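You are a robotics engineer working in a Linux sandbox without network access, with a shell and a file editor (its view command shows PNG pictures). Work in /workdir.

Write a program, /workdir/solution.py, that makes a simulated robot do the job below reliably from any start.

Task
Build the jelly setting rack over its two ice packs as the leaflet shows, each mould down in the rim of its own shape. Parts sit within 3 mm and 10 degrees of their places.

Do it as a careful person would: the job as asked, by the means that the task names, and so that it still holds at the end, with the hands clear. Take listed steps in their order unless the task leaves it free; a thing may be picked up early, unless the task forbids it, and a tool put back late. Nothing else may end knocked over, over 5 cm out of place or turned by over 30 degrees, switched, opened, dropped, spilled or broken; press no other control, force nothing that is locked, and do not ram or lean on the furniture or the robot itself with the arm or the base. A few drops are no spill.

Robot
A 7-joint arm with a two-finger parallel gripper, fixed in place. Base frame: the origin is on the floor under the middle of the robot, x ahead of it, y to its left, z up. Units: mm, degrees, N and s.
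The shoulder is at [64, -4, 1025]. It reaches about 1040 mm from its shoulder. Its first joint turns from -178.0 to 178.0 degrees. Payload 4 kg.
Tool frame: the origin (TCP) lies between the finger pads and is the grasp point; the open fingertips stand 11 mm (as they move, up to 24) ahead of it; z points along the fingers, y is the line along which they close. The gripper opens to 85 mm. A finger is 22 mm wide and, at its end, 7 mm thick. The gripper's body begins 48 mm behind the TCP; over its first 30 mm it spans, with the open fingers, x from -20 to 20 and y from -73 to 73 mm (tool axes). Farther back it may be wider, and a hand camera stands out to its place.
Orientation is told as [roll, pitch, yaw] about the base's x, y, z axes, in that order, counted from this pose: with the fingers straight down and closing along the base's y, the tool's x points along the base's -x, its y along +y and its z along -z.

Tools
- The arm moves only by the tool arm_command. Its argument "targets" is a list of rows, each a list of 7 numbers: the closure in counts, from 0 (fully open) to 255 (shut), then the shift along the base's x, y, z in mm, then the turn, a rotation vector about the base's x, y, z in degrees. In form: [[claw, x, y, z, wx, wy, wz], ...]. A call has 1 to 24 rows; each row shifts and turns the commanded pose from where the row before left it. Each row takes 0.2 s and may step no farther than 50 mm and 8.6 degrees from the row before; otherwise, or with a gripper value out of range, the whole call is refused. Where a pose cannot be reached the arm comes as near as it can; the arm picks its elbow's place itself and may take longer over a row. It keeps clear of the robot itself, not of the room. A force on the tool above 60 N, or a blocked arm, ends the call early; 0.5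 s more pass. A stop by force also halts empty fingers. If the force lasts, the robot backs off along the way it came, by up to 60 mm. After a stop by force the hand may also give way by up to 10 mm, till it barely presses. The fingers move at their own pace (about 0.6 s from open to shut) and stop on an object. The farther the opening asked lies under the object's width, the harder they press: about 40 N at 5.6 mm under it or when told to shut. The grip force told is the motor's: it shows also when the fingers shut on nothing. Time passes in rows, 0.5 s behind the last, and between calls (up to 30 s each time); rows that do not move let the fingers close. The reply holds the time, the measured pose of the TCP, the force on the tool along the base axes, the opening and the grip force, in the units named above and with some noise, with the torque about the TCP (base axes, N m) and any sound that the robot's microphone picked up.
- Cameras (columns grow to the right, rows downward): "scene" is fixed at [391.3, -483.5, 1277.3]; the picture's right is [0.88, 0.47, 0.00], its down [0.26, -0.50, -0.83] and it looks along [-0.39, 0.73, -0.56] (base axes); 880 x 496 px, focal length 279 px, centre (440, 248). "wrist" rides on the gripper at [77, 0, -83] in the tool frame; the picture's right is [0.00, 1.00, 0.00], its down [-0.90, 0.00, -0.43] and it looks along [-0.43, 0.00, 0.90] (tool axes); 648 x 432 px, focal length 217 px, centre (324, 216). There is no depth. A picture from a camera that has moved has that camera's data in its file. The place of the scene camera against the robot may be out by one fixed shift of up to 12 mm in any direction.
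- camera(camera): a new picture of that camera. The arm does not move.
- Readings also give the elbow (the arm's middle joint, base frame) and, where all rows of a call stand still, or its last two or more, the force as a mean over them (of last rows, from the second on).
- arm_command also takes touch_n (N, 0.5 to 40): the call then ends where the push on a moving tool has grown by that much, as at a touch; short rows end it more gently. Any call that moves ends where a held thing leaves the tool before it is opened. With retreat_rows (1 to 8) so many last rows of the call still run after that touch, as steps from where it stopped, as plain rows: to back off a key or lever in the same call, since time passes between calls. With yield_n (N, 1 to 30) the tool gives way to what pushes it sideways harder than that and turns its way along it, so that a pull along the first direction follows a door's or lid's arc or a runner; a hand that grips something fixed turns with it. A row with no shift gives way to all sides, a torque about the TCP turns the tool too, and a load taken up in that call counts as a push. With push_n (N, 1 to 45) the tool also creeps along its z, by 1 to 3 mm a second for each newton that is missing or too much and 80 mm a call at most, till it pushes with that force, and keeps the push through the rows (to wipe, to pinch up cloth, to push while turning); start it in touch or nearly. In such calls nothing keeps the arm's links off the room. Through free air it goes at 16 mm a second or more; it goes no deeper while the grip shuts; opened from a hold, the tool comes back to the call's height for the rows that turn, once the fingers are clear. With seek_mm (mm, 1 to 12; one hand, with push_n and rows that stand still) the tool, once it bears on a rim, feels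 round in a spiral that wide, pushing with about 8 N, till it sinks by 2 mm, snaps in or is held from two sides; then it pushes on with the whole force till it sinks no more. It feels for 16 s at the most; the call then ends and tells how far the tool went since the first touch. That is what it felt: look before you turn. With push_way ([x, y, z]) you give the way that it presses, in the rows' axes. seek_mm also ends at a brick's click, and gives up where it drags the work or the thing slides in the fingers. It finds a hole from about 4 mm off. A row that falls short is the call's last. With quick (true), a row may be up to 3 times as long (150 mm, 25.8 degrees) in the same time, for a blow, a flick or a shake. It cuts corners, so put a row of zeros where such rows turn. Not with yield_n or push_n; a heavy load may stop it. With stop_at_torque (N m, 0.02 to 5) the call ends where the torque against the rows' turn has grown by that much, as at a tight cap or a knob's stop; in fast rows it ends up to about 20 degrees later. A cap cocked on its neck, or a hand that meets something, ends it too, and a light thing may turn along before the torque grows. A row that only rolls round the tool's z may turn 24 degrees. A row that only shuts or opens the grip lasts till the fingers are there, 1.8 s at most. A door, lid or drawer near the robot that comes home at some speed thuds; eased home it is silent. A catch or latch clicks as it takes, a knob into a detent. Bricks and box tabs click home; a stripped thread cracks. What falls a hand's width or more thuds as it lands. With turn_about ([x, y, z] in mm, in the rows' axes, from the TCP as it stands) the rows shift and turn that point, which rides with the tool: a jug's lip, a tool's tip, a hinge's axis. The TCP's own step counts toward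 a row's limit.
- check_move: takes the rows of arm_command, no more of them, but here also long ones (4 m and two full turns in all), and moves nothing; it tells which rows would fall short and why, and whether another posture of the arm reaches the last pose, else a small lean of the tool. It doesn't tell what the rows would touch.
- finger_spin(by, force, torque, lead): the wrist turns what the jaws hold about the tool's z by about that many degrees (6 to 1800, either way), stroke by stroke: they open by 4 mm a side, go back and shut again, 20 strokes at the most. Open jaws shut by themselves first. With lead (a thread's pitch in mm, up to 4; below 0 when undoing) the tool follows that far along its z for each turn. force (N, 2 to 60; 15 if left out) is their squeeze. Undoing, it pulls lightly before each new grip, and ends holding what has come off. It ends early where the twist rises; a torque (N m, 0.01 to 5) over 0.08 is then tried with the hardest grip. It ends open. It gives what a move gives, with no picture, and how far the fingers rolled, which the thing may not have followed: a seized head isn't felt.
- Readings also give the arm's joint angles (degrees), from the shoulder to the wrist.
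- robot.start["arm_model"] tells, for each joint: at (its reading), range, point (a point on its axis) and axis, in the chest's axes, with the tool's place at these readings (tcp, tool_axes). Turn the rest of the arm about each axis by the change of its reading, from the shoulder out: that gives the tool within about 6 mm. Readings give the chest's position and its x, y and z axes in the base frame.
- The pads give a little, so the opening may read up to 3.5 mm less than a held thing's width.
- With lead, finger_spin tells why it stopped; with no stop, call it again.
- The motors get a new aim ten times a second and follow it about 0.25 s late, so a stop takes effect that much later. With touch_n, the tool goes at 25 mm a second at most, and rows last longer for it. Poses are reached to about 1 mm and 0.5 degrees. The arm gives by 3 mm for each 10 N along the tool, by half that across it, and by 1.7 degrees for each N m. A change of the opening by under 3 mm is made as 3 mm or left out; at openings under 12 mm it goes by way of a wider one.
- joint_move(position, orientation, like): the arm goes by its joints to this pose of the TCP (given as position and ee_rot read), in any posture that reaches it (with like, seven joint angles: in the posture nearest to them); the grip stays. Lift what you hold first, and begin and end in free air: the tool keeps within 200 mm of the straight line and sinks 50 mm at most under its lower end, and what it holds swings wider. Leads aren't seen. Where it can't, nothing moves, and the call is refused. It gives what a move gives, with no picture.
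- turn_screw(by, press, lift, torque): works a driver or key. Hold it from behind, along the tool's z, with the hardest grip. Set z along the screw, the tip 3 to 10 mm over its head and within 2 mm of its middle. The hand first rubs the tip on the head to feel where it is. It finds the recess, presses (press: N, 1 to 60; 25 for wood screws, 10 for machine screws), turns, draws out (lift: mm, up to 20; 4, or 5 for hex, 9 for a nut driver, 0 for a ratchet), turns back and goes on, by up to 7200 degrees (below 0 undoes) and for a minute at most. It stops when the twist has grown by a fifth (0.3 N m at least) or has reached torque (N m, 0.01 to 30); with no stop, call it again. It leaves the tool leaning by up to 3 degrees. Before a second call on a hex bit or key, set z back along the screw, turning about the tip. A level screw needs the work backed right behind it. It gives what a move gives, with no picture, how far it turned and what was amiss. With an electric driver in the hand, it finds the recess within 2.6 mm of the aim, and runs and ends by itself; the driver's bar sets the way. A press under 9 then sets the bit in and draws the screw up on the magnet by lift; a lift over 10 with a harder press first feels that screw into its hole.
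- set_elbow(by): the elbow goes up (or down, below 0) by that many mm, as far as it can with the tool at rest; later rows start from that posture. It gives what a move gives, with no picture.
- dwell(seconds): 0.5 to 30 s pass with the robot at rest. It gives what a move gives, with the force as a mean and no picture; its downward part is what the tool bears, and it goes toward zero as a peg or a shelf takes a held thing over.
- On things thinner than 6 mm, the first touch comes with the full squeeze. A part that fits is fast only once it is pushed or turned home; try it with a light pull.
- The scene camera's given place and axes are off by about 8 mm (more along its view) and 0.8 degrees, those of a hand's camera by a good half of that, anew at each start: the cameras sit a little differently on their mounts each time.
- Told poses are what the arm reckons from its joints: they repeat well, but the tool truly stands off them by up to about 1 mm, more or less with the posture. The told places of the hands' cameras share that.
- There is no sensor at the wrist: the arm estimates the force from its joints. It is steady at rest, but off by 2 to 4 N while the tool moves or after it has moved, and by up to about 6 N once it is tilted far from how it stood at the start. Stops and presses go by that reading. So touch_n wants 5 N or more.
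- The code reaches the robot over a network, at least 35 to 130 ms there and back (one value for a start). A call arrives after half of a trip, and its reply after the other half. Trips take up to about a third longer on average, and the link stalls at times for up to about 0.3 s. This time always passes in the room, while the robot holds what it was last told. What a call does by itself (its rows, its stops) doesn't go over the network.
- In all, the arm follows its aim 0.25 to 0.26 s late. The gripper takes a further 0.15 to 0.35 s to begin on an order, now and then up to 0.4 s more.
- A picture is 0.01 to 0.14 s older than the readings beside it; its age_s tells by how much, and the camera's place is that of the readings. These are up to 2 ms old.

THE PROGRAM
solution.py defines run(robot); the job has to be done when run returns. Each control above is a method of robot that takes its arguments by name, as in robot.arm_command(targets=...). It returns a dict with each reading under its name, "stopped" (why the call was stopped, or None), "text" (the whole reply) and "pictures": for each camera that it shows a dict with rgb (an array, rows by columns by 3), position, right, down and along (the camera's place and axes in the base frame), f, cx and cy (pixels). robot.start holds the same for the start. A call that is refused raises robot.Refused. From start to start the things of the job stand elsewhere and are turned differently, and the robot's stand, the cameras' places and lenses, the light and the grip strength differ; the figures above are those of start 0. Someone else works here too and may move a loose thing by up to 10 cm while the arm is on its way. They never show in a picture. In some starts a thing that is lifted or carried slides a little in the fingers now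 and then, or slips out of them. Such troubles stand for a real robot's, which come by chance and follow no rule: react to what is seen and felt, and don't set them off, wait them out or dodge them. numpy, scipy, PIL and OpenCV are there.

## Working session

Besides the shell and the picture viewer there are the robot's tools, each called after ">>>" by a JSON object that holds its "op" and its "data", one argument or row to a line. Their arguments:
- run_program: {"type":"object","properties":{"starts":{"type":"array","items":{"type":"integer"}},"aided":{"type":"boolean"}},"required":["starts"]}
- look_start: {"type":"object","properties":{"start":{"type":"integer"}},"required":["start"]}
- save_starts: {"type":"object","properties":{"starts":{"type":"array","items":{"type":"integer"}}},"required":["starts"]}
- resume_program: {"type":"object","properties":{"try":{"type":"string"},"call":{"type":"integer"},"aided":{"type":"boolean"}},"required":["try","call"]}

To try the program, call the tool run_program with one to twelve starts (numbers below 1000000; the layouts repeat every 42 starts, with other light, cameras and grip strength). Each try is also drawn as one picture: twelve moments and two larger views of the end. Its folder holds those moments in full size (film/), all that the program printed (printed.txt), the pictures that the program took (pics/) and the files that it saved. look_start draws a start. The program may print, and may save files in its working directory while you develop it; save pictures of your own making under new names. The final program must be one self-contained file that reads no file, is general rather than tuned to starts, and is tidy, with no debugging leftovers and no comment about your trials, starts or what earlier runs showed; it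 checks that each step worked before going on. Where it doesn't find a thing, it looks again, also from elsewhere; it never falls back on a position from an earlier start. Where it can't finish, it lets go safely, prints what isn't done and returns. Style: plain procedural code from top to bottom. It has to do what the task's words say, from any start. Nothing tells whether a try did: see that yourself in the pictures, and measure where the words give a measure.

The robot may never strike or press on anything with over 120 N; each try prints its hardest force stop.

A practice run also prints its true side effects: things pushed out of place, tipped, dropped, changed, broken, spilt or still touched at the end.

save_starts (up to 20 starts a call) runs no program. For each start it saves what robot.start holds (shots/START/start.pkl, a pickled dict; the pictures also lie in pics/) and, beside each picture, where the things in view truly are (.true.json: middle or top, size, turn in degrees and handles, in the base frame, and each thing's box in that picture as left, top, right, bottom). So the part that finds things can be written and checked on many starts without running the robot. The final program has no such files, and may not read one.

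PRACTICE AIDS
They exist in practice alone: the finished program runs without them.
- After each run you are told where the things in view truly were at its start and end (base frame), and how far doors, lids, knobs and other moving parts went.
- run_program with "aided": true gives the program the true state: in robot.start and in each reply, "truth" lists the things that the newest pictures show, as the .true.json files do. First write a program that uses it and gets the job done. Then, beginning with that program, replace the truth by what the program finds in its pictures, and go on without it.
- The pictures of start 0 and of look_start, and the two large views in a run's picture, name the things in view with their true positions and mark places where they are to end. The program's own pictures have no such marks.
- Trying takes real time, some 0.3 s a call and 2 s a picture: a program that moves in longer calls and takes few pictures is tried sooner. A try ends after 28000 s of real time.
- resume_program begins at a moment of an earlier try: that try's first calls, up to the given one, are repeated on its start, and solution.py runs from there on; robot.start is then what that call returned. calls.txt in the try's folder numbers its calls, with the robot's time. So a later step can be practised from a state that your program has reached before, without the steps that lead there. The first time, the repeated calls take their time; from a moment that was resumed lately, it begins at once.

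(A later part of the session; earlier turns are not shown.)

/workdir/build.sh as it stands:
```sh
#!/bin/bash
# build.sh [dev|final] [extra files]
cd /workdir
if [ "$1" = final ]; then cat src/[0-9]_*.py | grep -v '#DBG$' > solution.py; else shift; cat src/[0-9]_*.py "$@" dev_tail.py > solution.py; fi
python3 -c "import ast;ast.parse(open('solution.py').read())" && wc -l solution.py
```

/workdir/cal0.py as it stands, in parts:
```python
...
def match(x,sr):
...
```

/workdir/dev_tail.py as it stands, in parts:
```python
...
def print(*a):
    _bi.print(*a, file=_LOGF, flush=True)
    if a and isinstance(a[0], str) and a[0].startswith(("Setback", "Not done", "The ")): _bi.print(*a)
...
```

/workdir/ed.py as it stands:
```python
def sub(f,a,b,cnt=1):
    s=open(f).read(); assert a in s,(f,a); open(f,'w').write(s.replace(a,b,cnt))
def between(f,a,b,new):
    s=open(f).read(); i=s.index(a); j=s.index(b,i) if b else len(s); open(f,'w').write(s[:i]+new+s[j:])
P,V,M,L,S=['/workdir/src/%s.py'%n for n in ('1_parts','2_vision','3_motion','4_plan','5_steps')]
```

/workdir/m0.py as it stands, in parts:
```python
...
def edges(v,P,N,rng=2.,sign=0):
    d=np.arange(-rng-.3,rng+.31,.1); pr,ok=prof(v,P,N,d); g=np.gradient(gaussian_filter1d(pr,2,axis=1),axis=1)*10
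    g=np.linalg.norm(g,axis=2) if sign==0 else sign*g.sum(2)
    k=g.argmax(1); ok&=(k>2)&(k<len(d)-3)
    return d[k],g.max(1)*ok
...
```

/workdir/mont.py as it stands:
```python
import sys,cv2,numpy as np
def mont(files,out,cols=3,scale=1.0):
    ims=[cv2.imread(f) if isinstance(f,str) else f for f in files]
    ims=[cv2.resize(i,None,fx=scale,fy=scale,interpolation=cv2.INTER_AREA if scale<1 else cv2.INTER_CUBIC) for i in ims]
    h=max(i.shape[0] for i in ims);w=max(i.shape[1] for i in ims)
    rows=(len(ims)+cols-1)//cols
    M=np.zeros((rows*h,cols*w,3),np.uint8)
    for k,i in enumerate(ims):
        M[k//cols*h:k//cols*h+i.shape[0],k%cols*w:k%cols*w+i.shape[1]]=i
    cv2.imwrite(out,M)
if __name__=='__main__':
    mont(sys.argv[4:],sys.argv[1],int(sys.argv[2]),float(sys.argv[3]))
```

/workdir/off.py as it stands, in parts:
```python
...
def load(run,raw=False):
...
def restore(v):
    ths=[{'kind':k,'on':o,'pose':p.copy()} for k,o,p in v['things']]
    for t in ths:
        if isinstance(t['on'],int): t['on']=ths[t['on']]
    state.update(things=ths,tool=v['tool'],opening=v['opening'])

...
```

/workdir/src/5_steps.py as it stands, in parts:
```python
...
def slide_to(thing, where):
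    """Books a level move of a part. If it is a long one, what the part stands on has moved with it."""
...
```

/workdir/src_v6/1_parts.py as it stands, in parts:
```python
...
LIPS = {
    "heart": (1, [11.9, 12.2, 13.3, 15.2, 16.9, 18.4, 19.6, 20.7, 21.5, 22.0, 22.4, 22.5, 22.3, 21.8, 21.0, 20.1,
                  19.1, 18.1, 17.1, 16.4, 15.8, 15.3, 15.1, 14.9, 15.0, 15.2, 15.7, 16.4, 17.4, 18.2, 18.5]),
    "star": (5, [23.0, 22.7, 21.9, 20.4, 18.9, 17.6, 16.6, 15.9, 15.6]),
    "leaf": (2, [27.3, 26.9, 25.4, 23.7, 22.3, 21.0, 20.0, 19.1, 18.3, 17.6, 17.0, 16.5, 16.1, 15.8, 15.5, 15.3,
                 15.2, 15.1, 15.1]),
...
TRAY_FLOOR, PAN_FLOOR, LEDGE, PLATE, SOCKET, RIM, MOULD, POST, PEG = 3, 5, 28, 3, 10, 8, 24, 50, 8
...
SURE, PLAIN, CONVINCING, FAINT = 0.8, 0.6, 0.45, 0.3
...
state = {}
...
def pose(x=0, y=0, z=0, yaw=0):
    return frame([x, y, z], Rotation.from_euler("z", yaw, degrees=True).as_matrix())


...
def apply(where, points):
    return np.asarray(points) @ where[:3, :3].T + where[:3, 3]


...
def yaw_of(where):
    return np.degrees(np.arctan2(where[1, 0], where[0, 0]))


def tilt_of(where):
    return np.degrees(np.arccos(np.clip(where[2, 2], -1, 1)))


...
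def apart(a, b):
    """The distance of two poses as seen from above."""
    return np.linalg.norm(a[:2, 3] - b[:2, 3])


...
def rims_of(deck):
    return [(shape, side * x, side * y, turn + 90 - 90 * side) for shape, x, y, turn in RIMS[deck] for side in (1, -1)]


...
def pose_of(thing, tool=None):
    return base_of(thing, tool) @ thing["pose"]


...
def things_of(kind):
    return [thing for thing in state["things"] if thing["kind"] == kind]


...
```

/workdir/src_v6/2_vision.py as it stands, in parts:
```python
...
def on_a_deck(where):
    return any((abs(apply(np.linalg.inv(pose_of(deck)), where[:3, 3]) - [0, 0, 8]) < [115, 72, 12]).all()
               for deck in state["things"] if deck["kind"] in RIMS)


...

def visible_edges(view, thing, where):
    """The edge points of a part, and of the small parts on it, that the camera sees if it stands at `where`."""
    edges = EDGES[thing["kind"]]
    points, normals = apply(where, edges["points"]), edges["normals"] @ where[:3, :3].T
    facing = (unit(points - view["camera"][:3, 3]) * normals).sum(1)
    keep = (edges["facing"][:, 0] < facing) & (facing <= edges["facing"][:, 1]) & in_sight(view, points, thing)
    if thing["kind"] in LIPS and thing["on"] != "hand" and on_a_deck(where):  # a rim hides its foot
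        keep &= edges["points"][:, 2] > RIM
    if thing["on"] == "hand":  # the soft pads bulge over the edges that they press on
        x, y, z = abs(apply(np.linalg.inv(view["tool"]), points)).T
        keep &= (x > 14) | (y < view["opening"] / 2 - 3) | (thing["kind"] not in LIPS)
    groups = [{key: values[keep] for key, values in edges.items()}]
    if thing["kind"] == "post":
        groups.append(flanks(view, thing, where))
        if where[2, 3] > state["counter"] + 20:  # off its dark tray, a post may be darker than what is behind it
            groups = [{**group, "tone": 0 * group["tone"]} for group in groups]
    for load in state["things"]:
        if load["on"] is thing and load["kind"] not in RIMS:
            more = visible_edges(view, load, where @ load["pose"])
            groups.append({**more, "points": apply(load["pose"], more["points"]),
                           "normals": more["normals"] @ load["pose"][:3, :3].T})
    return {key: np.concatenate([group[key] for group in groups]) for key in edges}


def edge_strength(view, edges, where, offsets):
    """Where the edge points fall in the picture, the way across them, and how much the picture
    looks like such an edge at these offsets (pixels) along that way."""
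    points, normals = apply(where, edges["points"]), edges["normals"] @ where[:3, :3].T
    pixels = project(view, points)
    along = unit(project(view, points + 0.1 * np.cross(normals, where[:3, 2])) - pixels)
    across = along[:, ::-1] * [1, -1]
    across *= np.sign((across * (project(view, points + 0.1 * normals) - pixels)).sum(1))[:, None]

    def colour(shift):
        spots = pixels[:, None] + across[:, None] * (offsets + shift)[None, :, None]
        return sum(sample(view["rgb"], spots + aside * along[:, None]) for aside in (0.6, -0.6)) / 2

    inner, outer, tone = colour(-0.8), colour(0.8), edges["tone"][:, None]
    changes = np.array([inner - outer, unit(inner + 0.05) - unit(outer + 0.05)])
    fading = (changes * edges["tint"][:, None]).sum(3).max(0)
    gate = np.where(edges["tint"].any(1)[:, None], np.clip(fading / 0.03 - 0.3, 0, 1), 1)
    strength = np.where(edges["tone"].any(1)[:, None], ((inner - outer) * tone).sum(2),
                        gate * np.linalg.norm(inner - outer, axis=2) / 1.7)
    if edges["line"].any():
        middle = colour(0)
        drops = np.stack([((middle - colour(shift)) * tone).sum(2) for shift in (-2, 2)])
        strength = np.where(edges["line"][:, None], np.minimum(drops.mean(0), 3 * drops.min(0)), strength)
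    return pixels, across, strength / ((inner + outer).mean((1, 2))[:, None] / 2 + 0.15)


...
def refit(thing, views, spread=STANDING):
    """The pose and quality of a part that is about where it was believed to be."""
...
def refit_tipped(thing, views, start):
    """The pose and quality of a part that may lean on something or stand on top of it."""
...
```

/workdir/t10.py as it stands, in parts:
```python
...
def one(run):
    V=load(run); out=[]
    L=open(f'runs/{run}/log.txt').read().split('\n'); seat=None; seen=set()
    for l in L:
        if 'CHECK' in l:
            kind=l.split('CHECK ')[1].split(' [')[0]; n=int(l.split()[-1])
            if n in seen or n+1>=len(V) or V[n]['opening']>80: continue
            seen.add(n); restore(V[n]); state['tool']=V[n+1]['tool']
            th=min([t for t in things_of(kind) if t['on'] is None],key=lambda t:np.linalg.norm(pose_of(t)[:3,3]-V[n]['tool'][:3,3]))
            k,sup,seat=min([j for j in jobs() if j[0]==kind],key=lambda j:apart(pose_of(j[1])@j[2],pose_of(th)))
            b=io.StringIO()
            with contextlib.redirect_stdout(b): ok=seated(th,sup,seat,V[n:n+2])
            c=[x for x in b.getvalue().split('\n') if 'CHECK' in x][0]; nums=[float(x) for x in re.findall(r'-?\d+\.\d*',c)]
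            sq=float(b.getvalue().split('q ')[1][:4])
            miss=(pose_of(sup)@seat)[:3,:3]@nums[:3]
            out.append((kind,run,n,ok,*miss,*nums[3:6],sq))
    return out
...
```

View /workdir/view/a.png

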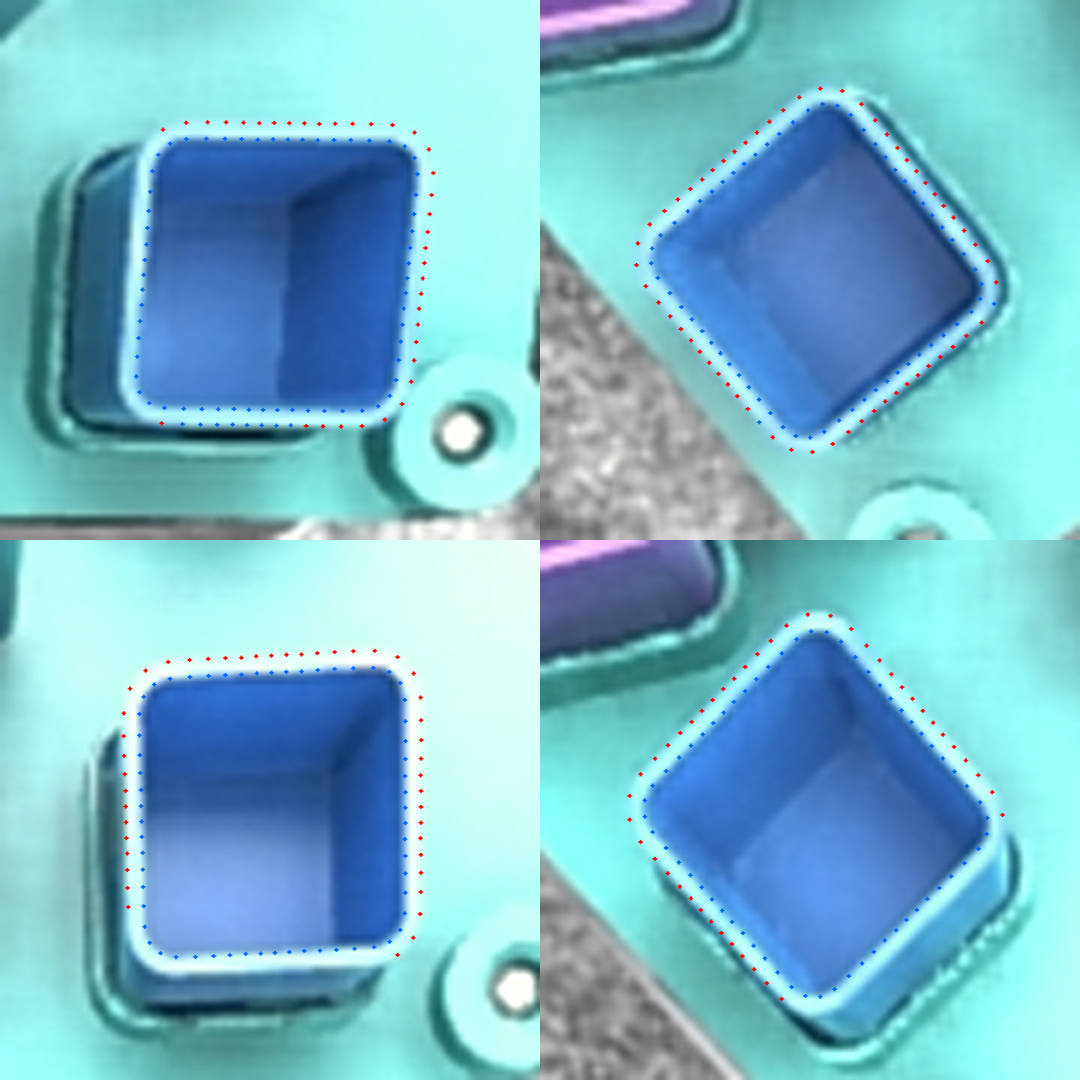

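```bash
cd /workdir; python3 - <<'E'
import glob,re,numpy as np,collections
D=collections.defaultdict(list)
for f in sorted(glob.glob('runs/01[78]_start*/log.txt')+glob.glob('runs/02[234]_start*/log.txt')):
    for l in open(f):
        l=re.sub(' +',' ',l.strip())
        m=re.match(r'(CHECK|held|refit) (\w+( deck)?)',l)
        if m:
            q=float(re.findall(r'q (-?\d\.\d+)',l)[-1]); D[m.group(1),m.group(2)].append((q,f[5:-8].replace('_start',':')))
for k in sorted(D):
    v=sorted(D[k]); print('%-18s n %4d med %.2f p5 %.2f'%(' '.join(k),len(v),v[len(v)//2][0],v[len(v)//20][0]),' '.join('%.2f@%s'%x for x in v[:6]))
E
```

```text
CHECK heart        n  117 med 0.93 p5 0.65 0.42@017:50 0.51@017:50 0.51@017:50 0.51@017:54 0.64@024:144 0.65@022:127
CHECK hexagon      n  104 med 0.97 p5 0.96 0.78@024:144 0.93@023:139 0.94@022:130 0.94@023:137 0.95@024:144 0.96@017:50
CHECK leaf         n  114 med 0.97 p5 0.94 0.92@017:50 0.93@022:132 0.94@022:126 0.94@022:131 0.94@023:135 0.94@024:144
CHECK pack         n   73 med 0.94 p5 0.89 0.86@022:133 0.86@024:145 0.88@022:129 0.89@017:50 0.89@023:136 0.90@018:4
CHECK post         n  315 med 0.74 p5 0.55 0.35@018:4 0.45@018:5 0.46@017:56 0.53@017:56 0.53@018:4 0.53@018:5
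CHECK square       n  117 med 0.93 p5 0.43 0.30@024:144 0.36@024:144 0.38@024:144 0.38@024:144 0.41@024:144 0.43@024:144
CHECK star         n  119 med 0.97 p5 0.90 0.11@017:56 0.13@017:56 0.85@022:127 0.88@022:130 0.88@024:143 0.90@022:131
CHECK teal deck    n   41 med 0.76 p5 0.60 0.55@023:136 0.57@022:126 0.60@018:2 0.60@024:168 0.62@023:140 0.62@024:143
CHECK triangle     n  106 med 0.97 p5 0.92 0.60@024:144 0.86@024:144 0.89@022:130 0.91@024:138 0.92@022:127 0.92@023:138
CHECK white deck   n   38 med 0.66 p5 0.59 0.57@018:2 0.59@023:136 0.60@017:50 0.60@018:7 0.60@023:140 0.60@023:141
held heart         n   62 med 0.89 p5 0.85 0.79@023:137 0.81@017:54 0.84@017:54 0.85@017:50 0.85@017:50 0.86@023:136
held hexagon       n   55 med 0.92 p5 0.91 0.84@017:56 0.91@017:56 0.91@023:139 0.92@017:50 0.92@017:55 0.92@017:56
held leaf          n   52 med 0.90 p5 0.85 0.84@017:50 0.85@022:127 0.85@023:134 0.85@023:139 0.85@023:140 0.86@022:128
held pack          n   71 med 0.93 p5 0.90 0.89@018:1 0.89@018:7 0.90@018:2 0.90@018:4 0.90@022:132 0.90@022:132
held post          n  142 med 0.76 p5 0.66 0.64@017:50 0.64@018:2 0.64@022:126 0.64@022:133 0.65@018:4 0.65@022:126
held square        n   57 med 0.91 p5 0.84 0.79@017:50 0.83@017:50 0.84@024:144 0.86@023:138 0.87@023:135 0.88@024:142
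held star          n   54 med 0.93 p5 0.90 0.89@023:139 0.89@023:140 0.90@023:138 0.90@024:142 0.90@024:144 0.91@023:134
held teal deck     n   76 med 0.85 p5 0.76 0.73@018:1 0.74@023:136 0.75@018:4 0.76@018:1 0.76@018:2 0.76@018:2
held triangle      n   53 med 0.92 p5 0.90 0.90@022:132 0.90@023:140 0.90@024:168 0.91@022:133 0.91@023:136 0.91@024:131
held white deck    n  101 med 0.66 p5 0.60 0.57@018:7 0.58@018:7 0.59@018:7 0.60@018:2 0.60@023:140 0.60@024:145
refit heart        n  163 med 0.92 p5 0.73 -0.21@017:54 0.53@022:130 0.59@022:127 0.65@018:1 0.67@018:4 0.68@023:141
refit hexagon      n  249 med 0.95 p5 0.72 -0.02@017:55 0.02@017:55 0.05@017:56 0.46@024:144 0.51@024:144 0.53@024:144
refit leaf         n  123 med 0.95 p5 0.95 0.86@017:54 0.95@017:50 0.95@017:50 0.95@017:50 0.95@017:50 0.95@017:50
refit pack         n  134 med 0.93 p5 0.28 0.22@018:4 0.23@018:4 0.23@018:4 0.26@018:4 0.27@018:4 0.27@018:4
refit pan          n  233 med 0.81 p5 0.69 0.15@018:1 0.62@022:130 0.65@023:140 0.65@023:140 0.65@024:131 0.66@023:140
refit post         n  494 med 0.77 p5 0.60 0.50@017:54 0.54@018:0 0.54@018:6 0.54@024:168 0.55@018:1 0.55@022:133
refit square       n  245 med 0.95 p5 0.73 -0.32@022:131 -0.31@022:132 -0.08@024:144 0.09@024:144 0.12@024:144 0.18@017:55
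refit star         n   95 med 0.94 p5 0.02 -0.07@017:50 -0.07@024:143 -0.01@017:50 0.02@017:50 0.02@017:50 0.07@017:50
refit teal deck    n  581 med 0.88 p5 0.70 0.13@023:138 0.14@023:138 0.16@023:138 0.17@023:138 0.18@023:138 0.19@023:138
refit triangle     n  211 med 0.95 p5 0.12 -0.25@024:138 0.00@017:55 0.00@017:55 0.00@017:55 0.00@017:55 0.00@017:55
refit white deck   n 1094 med 0.82 p5 0.57 0.32@022:131 0.38@018:4 0.39@022:131 0.43@018:1 0.43@018:1 0.44@018:4
```

```bash
cd /workdir; cat > t15.py <<'E'
from off import *
import re,sys
src=open('src/2_vision.py').read()
a=src.index('def visible_edges'); b=src.index('def edge_strength')
old=src[a:b]; new=old.replace('keep &= edges["points"][:, 2] > RIM','keep &= edges["tone"].any(1)'); assert new!=old
import builtins
P=builtins.print
def print(*a): pass
out=[]
for run in sys.argv[1:]:
    try: V=load(run)
    except Exception as e: P(run,'skip',e); continue
    seen=set()
    for l in open(f'runs/{run}/log.txt'):
        m=re.match(r'\s*CHECK (\w+) .* (\d+)$',l)
        if not m or m.group(1) not in LIPS: continue
        kind,n=m.group(1),int(m.group(2))
        if (kind,n) in seen or n+1>=len(V): continue
        seen.add((kind,n)); views=V[n:n+2]
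        restore(views[0]); deck=things_of('white deck' if kind in('heart','star','leaf') else 'teal deck')[0]
        seats=[pose(x,y,PLATE,t) for nm,x,y,t in rims_of(deck['kind']) if nm==kind]
        for k in range(2):
          for si,seat in enumerate(seats):
            restore(views[0]); deck=things_of(deck['kind'])[0]; th=things_of(kind)[k]
            if apart(pose_of(th),pose_of(deck)@seat)>5 or th['on']=='hand': continue
            if th['on'] is not None and any(t['on'] is None and t['kind']==kind and on_a_deck(pose_of(t)) for t in state['things']): continue
            res=[]
            for code in (old,new):
                exec(code,globals()); restore(views[0]); deck=things_of(deck['kind'])[0]; th=things_of(kind)[k]
                below,s=refit(deck,views)
                if s>CONVINCING: slide_to(deck,below)
                place,top=pose_of(deck)@seat,np.array([0,0,24])
                w,q=refit_tipped(th,views,place); off=np.linalg.inv(place)@w; miss=apply(off,top)-top
                res+=[np.linalg.norm(miss[:2]),miss[2],yaw_of(off),tilt_of(off),q,s]
            out.append((run,kind,n,res))
pickle.dump(out,open('chk_%s.pkl'%sys.argv[1],'wb'))
E
(timeout 560 python3 t15.py 024_start144 017_start50 017_start56 022_start127 023_start136 024_start143 > o1.txt 2>&1 &) ; timeout 560 python3 t15.py 017_start54 022_start130 024_start145 023_start140 018_start4 024_start168 023_start137; sleep 5; cat o1.txt; ls chk_*
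```

```text
    refit white deck (597.2 324.8 768.1 y89.1 t0.0) -> (597.4 324.7 768.1 y89.1 t0.0) q 0.64 [None, None]
    refit white deck (597.2 324.8 768.1 y89.1 t0.0) -> (597.4 324.7 768.1 y89.1 t0.0) q 0.64 [None, None]
    refit white deck (597.6 324.6 768.1 y89.2 t0.0) -> (597.4 324.6 768.1 y89.2 t0.0) q 0.77 [None, None]
    refit white deck (597.6 324.6 768.1 y89.2 t0.0) -> (597.4 324.6 768.1 y89.2 t0.0) q 0.77 [None, None]
    refit white deck (597.4 324.4 768.1 y89.3 t0.0) -> (597.2 324.7 768.1 y89.3 t0.0) q 0.79 [None, None]
    refit white deck (597.4 324.4 768.1 y89.3 t0.0) -> (597.2 324.7 768.1 y89.3 t0.0) q 0.79 [None, None]
    refit white deck (597.4 325.0 768.1 y89.1 t0.0) -> (597.2 324.7 768.2 y89.3 t0.1) q 0.88 [None, None]
    refit white deck (597.4 325.0 768.1 y89.1 t0.0) -> (597.2 324.7 768.2 y89.3 t0.1) q 0.88 [None, None]
    refit white deck (599.0 326.3 768.1 y89.3 t0.0) -> (599.0 326.2 767.9 y89.3 t0.0) q 0.90 [None, None]
    refit white deck (599.0 326.3 768.1 y89.3 t0.0) -> (599.0 326.2 767.9 y89.3 t0.0) q 0.90 [None, None]
    refit white deck (598.9 326.2 768.1 y89.3 t0.0) -> (598.8 326.1 768.2 y89.4 t0.1) q 0.79 [None, None]
    refit white deck (598.9 326.2 768.1 y89.3 t0.0) -> (598.8 326.1 768.2 y89.4 t0.1) q 0.79 [None, None]Traceback (most recent call last):
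  File "/workdir/t15.py", line 24, in <module>
    restore(views[0]); deck=things_of(deck['kind'])[0]; th=things_of(kind)[k]
                                                           ~~~~~~~~~~~~~~~^^^
IndexError: list index out of range
ls: cannot access 'chk_*': No such file or directory
```

```bash
cd /workdir; pkill -f t15.py; sed -i 's/^def print(\*a): pass/import off as O; O.print=lambda *a: None/; s/exec(code,globals())/exec(code,O.__dict__)/' t15.py; grep -m3 "CHECK heart" runs/017_start54/log.txt runs/022_start130/log.txt;  python3 - <<'E'
from off import *
V=load('017_start54'); print([t[0] for t in V[30]['things']])
E
```

```text
runs/017_start54/log.txt:  CHECK heart [0.7 0.1 0. ] turn 0.0 tilt 0.0 q 0.95 76
runs/017_start54/log.txt:  CHECK heart [0.8 2.2 4.7] turn -1.0 tilt 9.1 q 0.51 94
runs/017_start54/log.txt:  CHECK heart [2.3 2.7 3.6] turn -0.1 tilt 7.2 q 0.67 94
runs/022_start130/log.txt:  CHECK heart [ 0.5  0.1 -0.2] turn -0.6 tilt 0.0 q 0.93 39
runs/022_start130/log.txt:  CHECK heart [ 0.1 -0.4 -0.2] turn 0.4 tilt 0.0 q 0.93 43
runs/022_start130/log.txt:  CHECK heart [ 0.2 -0.5 -0.1] turn 0.5 tilt 0.0 q 0.92 61
['pan', 'white deck', 'teal deck', 'pack', 'pack', 'heart', 'heart', 'star', 'star', 'leaf', 'leaf', 'square', 'square', 'triangle', 'triangle', 'hexagon', 'hexagon', 'post', 'post', 'post', 'post']
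```

```bash
cd /workdir; sed -i 's/        for k in range(2):/        for k in range(len(things_of(kind))):/' t15.py; (timeout 560 python3 t15.py 024_start144 017_start50 017_start56 022_start127 023_start136 024_start143 > o1.txt 2>&1 &) ; timeout 560 python3 t15.py 017_start54 022_start130 024_start145 023_start140 018_start4 024_start168 023_start137 2>&1 | tail; sleep 20; tail o1.txt; ls chk_*
```

```text
chk_017_start54.pkl
chk_024_start144.pkl
```

```bash
cd /workdir; cat > t16.py <<'E'
import pickle,glob,numpy as np
R=sum([pickle.load(open(f,'rb')) for f in glob.glob('chk_*.pkl')],[])
A=np.array([r[3] for r in R]); print(len(A))
good=(A[:,0]<2.3)&(abs(A[:,1])<2.3)&(A[:,3]<6.5)|(A[:,6]<2.3)&(abs(A[:,7])<2.3)&(A[:,9]<6.5)
for nm,o in (('old',0),('new',6)):
    B=A[good][:,o:o+6]
    print(nm,'xy',np.percentile(B[:,0],[50,95,100]).round(2),'z',np.percentile(B[:,1],[0,5,50,95,100]).round(2),'turn',np.percentile(abs(B[:,2]),[50,95,100]).round(1),'tilt',np.percentile(B[:,3],[50,95,100]).round(1),'q',np.percentile(B[:,4],[0,5,50]).round(2),'deck q',np.percentile(B[:,5],[0,5,50]).round(2))
for r,a in zip(R,A):
    if any(a[o]>1.6 or abs(a[o+1])>1.6 or a[o+3]>4.5 or a[o+4]<0.65 for o in (0,6)): print('%-14s %-8s %3d'%r[:3],' old xy %.1f z %.1f turn %.1f tilt %.1f q %.2f (%.2f) | new xy %.1f z %.1f turn %.1f tilt %.1f q %.2f (%.2f)'%tuple(a))
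E
python3 t16.py
```

```text
280
old xy [0.6  1.21 1.43] z [-2.21 -0.83 -0.09  0.54  0.87] turn [0.3 0.7 4.7] tilt [0.  0.3 7.3] q [0.11 0.6  0.96] deck q [0.54 0.66 0.84]
new xy [0.62 1.22 2.65] z [-2.85 -1.09 -0.28  0.47  2.63] turn [0.3 0.9 4.8] tilt [0.  0.1 9.6] q [0.16 0.94 0.95] deck q [0.54 0.66 0.83]
017_start54    heart     94  old xy 2.4 z 4.7 turn -1.0 tilt 9.1 q 0.51 (0.90) | new xy 5.0 z 5.2 turn 1.3 tilt 4.0 q 0.95 (0.88)
022_start130   square    94  old xy 0.4 z 0.0 turn 0.5 tilt 0.2 q 0.62 (0.85) | new xy 0.5 z -0.1 turn 0.5 tilt 0.0 q 0.95 (0.92)
022_start130   square    94  old xy 0.7 z -0.2 turn 0.3 tilt 0.0 q 0.60 (0.85) | new xy 0.7 z -0.3 turn 0.2 tilt 0.0 q 0.94 (0.92)
022_start130   square    96  old xy 0.5 z 0.1 turn 0.3 tilt 0.0 q 0.63 (0.86) | new xy 0.5 z -0.0 turn 0.3 tilt 0.0 q 0.95 (0.89)
024_start145   heart     46  old xy 1.3 z -1.8 turn 0.1 tilt 0.0 q 0.95 (0.87) | new xy 1.4 z -2.0 turn 0.1 tilt 0.0 q 0.95 (0.83)
024_start145   heart     68  old xy 1.0 z -0.8 turn -2.3 tilt 5.0 q 0.92 (0.83) | new xy 0.7 z 1.1 turn -1.2 tilt 4.7 q 0.93 (0.78)
024_start144   heart     61  old xy 1.3 z -0.1 turn 0.3 tilt 0.8 q 0.64 (0.82) | new xy 1.3 z -0.3 turn -0.1 tilt 0.0 q 0.93 (0.81)
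024_start144   square    86  old xy 0.1 z 0.2 turn 0.0 tilt 0.5 q 0.65 (0.91) | new xy 0.2 z -0.2 turn -0.1 tilt 0.0 q 0.95 (0.89)
024_start144   square    92  old xy 0.5 z -2.2 turn 0.4 tilt 4.0 q 0.38 (0.74) | new xy 0.7 z -1.3 turn -0.0 tilt 0.0 q 0.95 (0.86)
024_start144   square    92  old xy 1.0 z -1.7 turn -0.3 tilt 1.5 q 0.45 (0.74) | new xy 1.1 z -1.9 turn -0.3 tilt 0.1 q 0.93 (0.86)
024_start144   square    94  old xy 0.4 z -0.6 turn -0.0 tilt 4.5 q 0.41 (0.66) | new xy 0.5 z -0.3 turn 0.0 tilt 0.0 q 0.95 (0.86)
024_start144   square    94  old xy 1.1 z -0.6 turn -0.2 tilt 0.0 q 0.59 (0.66) | new xy 1.1 z -0.6 turn -0.3 tilt 0.0 q 0.80 (0.86)
024_start144   square   178  old xy 0.4 z 0.2 turn -0.2 tilt 0.0 q 0.30 (0.77) | new xy 0.5 z 0.1 turn -0.1 tilt 0.0 q 0.95 (0.83)
024_start144   square   182  old xy 0.8 z -0.2 turn 1.0 tilt 0.0 q 0.50 (0.66) | new xy 0.8 z -0.3 turn 1.0 tilt 0.0 q 0.95 (0.86)
024_start144   square   184  old xy 0.7 z -0.8 turn 1.0 tilt 0.0 q 0.31 (0.71) | new xy 0.8 z -0.8 turn 1.1 tilt 0.0 q 0.95 (0.87)
024_start144   square   184  old xy 0.9 z -1.1 turn -0.2 tilt 1.2 q 0.36 (0.71) | new xy 1.0 z -1.3 turn -0.2 tilt 0.1 q 0.93 (0.87)
024_start144   square   186  old xy 1.1 z 0.5 turn 1.0 tilt 0.0 q 0.44 (0.76) | new xy 1.1 z 0.4 turn 1.0 tilt 0.1 q 0.95 (0.87)
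024_start144   square   186  old xy 0.1 z 0.2 turn -0.2 tilt 0.0 q 0.38 (0.76) | new xy 0.1 z 0.1 turn -0.2 tilt 0.0 q 0.95 (0.87)
024_start144   square   220  old xy 0.1 z -0.4 turn -0.4 tilt 0.9 q 0.43 (0.80) | new xy 0.1 z -0.5 turn -0.2 tilt 0.0 q 0.95 (0.85)
024_start144   triangle 222  old xy 1.0 z -0.5 turn -0.2 tilt 0.0 q 0.60 (0.70) | new xy 1.0 z -0.6 turn -0.2 tilt 0.0 q 0.95 (0.90)
017_start50    heart    161  old xy 2.4 z 5.7 turn 3.9 tilt 12.1 q 0.51 (0.68) | new xy 1.9 z 4.2 turn -6.8 tilt 10.3 q 0.59 (0.62)
017_start50    heart    169  old xy 4.0 z 2.1 turn 4.0 tilt 3.8 q 0.51 (0.66) | new xy 2.1 z 6.2 turn 4.6 tilt 5.9 q 0.36 (0.65)
017_start56    star     119  old xy 0.5 z -0.2 turn 0.5 tilt 0.0 q 0.13 (0.71) | new xy 0.4 z -0.2 turn 0.8 tilt 0.0 q 0.25 (0.70)
017_start56    star     121  old xy 0.4 z 0.2 turn 0.3 tilt 0.0 q 0.11 (0.69) | new xy 0.2 z 2.6 turn 1.4 tilt 9.6 q 0.16 (0.67)
022_start127   heart     70  old xy 0.3 z -0.1 turn -0.2 tilt 0.0 q 0.65 (0.75) | new xy 0.3 z -0.0 turn -0.1 tilt 0.0 q 0.95 (0.76)
022_start127   square   105  old xy 0.4 z 0.6 turn 0.6 tilt 0.4 q 0.63 (0.84) | new xy 0.3 z 0.4 turn 0.6 tilt 0.0 q 0.95 (0.89)
024_start143   square    93  old xy 0.7 z -0.9 turn -0.4 tilt 7.3 q 0.88 (0.88) | new xy 0.5 z -0.4 turn -0.3 tilt 0.0 q 0.95 (0.88)
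024_start143   square    95  old xy 1.4 z -1.2 turn -0.5 tilt 0.0 q 0.81 (0.82) | new xy 2.6 z -2.9 turn -0.4 tilt 0.0 q 0.79 (0.84)
```

```bash
cd /workdir; python3 - <<'E'
from ed import *
sub(V,'''    if thing["kind"] in LIPS and thing["on"] != "hand" and on_a_deck(where):  # a rim hides its foot
        keep &= edges["points"][:, 2] > RIM
''','''    if thing["kind"] in LIPS and thing["on"] != "hand" and on_a_deck(where):
        keep &= edges["tone"].any(1)  # a rim hides its foot, and the outside of its lip may be as pale as the deck
''')
E
grep -n "RIM\b" src/*.py | cut -c1-140; grep -h "CHECK post" runs/02[234]*/log.txt runs/018*/log.txt | awk '{print $(NF-1)}' | sort -n | head -30 | tr '\n' ' '; for r in 018_start4 018_start5 024_start131 023_start140; do echo == $r; grep -n "CHECK post\|STEP post" runs/$r/log.txt | cut -c1-90; done
```

```text
src/1_parts.py:40:TRAY_FLOOR, PAN_FLOOR, LEDGE, PLATE, SOCKET, RIM, MOULD, POST, PEG = 3, 5, 28, 3, 10, 8, 24, 50, 8
src/1_parts.py:231:        parts += [edge(lip(shape, 2.8, 30, (x, y), turn), PLATE + RIM, GREY, line=True)
src/1_parts.py:251:           [(lip(shape, 3.5, 40, (x, y), turn)[0], 0, PLATE + RIM) for shape, x, y, turn in rims_of(kind)]
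0.35 0.45 0.53 0.53 0.53 0.53 0.53 0.53 0.54 0.54 0.54 0.55 0.55 0.56 0.56 0.56 0.56 0.56 0.57 0.57 0.57 0.58 0.58 0.59 0.59 0.59 0.60 0.60 0.60 0.61 == 018_start4
335:STEP post (742.5 395.9 778.1 y77.4 t0.0)
351:  CHECK post [-0.   0.1  0.5] turn 0.0 tilt 0.0 q 0.35 141
352:STEP post (635.5 420.2 778.1 y77.2 t0.0)
366:  CHECK post [-0.3 -0.9  0.2] turn 0.0 tilt 0.0 q 0.62 145
367:STEP post (699.5 204.6 778.1 y77.5 t0.0)
390:  CHECK post [-0.7  0.3 -0.1] turn 0.0 tilt 0.4 q 0.75 152
391:STEP post (591.9 228.4 778.1 y77.3 t0.0)
404:  CHECK post [0.2 0.3 0.3] turn 0.0 tilt 2.8 q 0.68 156
408:  CHECK post [-0.2  0.   0.2] turn 0.0 tilt 0.4 q 0.71 158
410:  CHECK post [-1.4  0.4  1.9] turn 0.0 tilt 1.7 q 0.60 158
412:  CHECK post [0.3 0.3 0.3] turn 0.0 tilt 0.0 q 0.53 158
414:  CHECK post [ 1.4  0.6 -1.1] turn 0.0 tilt 0.0 q 0.56 158
== 018_start5
114:STEP post (743.6 391.1 779.5 y88.7 t0.0)
132:  CHECK post [ 0.2  0.2 -0.1] turn 0.0 tilt 0.0 q 0.62 34
133:STEP post (738.4 195.1 779.5 y88.5 t0.0)
148:  CHECK post [-0.6 -0.5  0.9] turn 0.0 tilt 0.0 q 0.45 38
149:STEP post (633.9 394.1 779.5 y88.4 t0.0)
163:  CHECK post [ 0.6 -0.3 -0.5] turn 0.0 tilt 3.3 q 0.72 42
164:STEP post (628.0 198.0 779.5 y88.4 t0.0)
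176:  CHECK post [ 0.5 -0.1 -0.6] turn 0.0 tilt 3.2 q 0.66 46
180:  CHECK post [-0.3 -0.  -0.1] turn 0.0 tilt 0.5 q 0.73 48
182:  CHECK post [ 0.3 -0.6  0.2] turn 0.0 tilt 0.1 q 0.78 48
184:  CHECK post [ 0.4 -0.   0.2] turn 0.0 tilt 0.0 q 0.80 48
186:  CHECK post [-0.5  1.3  2.5] turn 0.0 tilt 0.0 q 0.53 48
190:  CHECK post [-0.1  0.2  0.1] turn 0.0 tilt 0.9 q 0.70 50
== 024_start131
173:STEP post (742.4 390.6 778.4 y88.5 t0.0)
186:  CHECK post [ 0.4 -0.6 -0.5] turn 0.0 tilt 0.3 q 0.74 47
187:STEP post (737.4 195.2 778.4 y88.6 t0.0)
200:  CHECK post [ 0.2 -0.3 -0.9] turn 0.0 tilt 1.3 q 0.77 51
201:STEP post (632.3 393.5 778.4 y88.5 t0.0)
213:  CHECK post [ 0.2  0.2 -0.1] turn 0.0 tilt 0.0 q 0.78 55
214:STEP post (627.1 198.2 778.4 y88.5 t0.0)
226:  CHECK post [ 0.5 -0.3 -0.1] turn 0.0 tilt 0.6 q 0.69 59
242:  CHECK post [ 0.3  0.  -0.1] turn 0.0 tilt 0.0 q 0.73 61
244:  CHECK post [-0.4  0.   0.6] turn 0.0 tilt 0.6 q 0.64 61
246:  CHECK post [ 0.5 -0.5  0.2] turn 0.0 tilt 0.0 q 0.53 61
250:  CHECK post [ 0.1 -0.2 -0.3] turn 0.0 tilt 0.0 q 0.57 63
252:  CHECK post [-0.9  1.3  3.3] turn 0.0 tilt 0.0 q 0.65 61
256:  CHECK post [ 0.4 -0.7 -1.5] turn 0.0 tilt 0.2 q 0.66 65
== 023_start140
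173:STEP post (706.8 311.5 778.1 y71.3 t0.0)
194:  CHECK post [ 0.7 -0.2  0.3] turn 0.0 tilt 3.4 q 0.68 48
195:STEP post (602.4 346.9 778.1 y71.1 t0.0)
208:  CHECK post [ 0.1  0.4 -0.1] turn 0.0 tilt 1.4 q 0.71 52
209:STEP post (644.1 126.1 778.1 y71.4 t0.0)
221:  CHECK post [-0.2 -0.2 -0.3] turn 0.0 tilt 3.7 q 0.62 56
222:STEP post (539.7 161.0 778.1 y71.3 t0.0)
241:  CHECK post [ 0.2 -0.8  0.6] turn 0.0 tilt 0.0 q 0.65 62
257:  CHECK post [ 0.2 -0.7 -0.2] turn 0.0 tilt 0.3 q 0.68 64
259:  CHECK post [0.2 0.2 0.4] turn 0.0 tilt 1.9 q 0.72 64
261:  CHECK post [-4.2  0.5  0.8] turn 0.0 tilt 6.1 q 0.66 64
265:  CHECK post [ 0.3 -0.1 -0.4] turn 0.0 tilt 0.0 q 0.72 66
267:  CHECK post [-0.1  0.1  0.2] turn 0.0 tilt 1.5 q 0.79 64
```

```bash
cd /workdir; ./build.sh dev
```

```text
1464 solution.py
```

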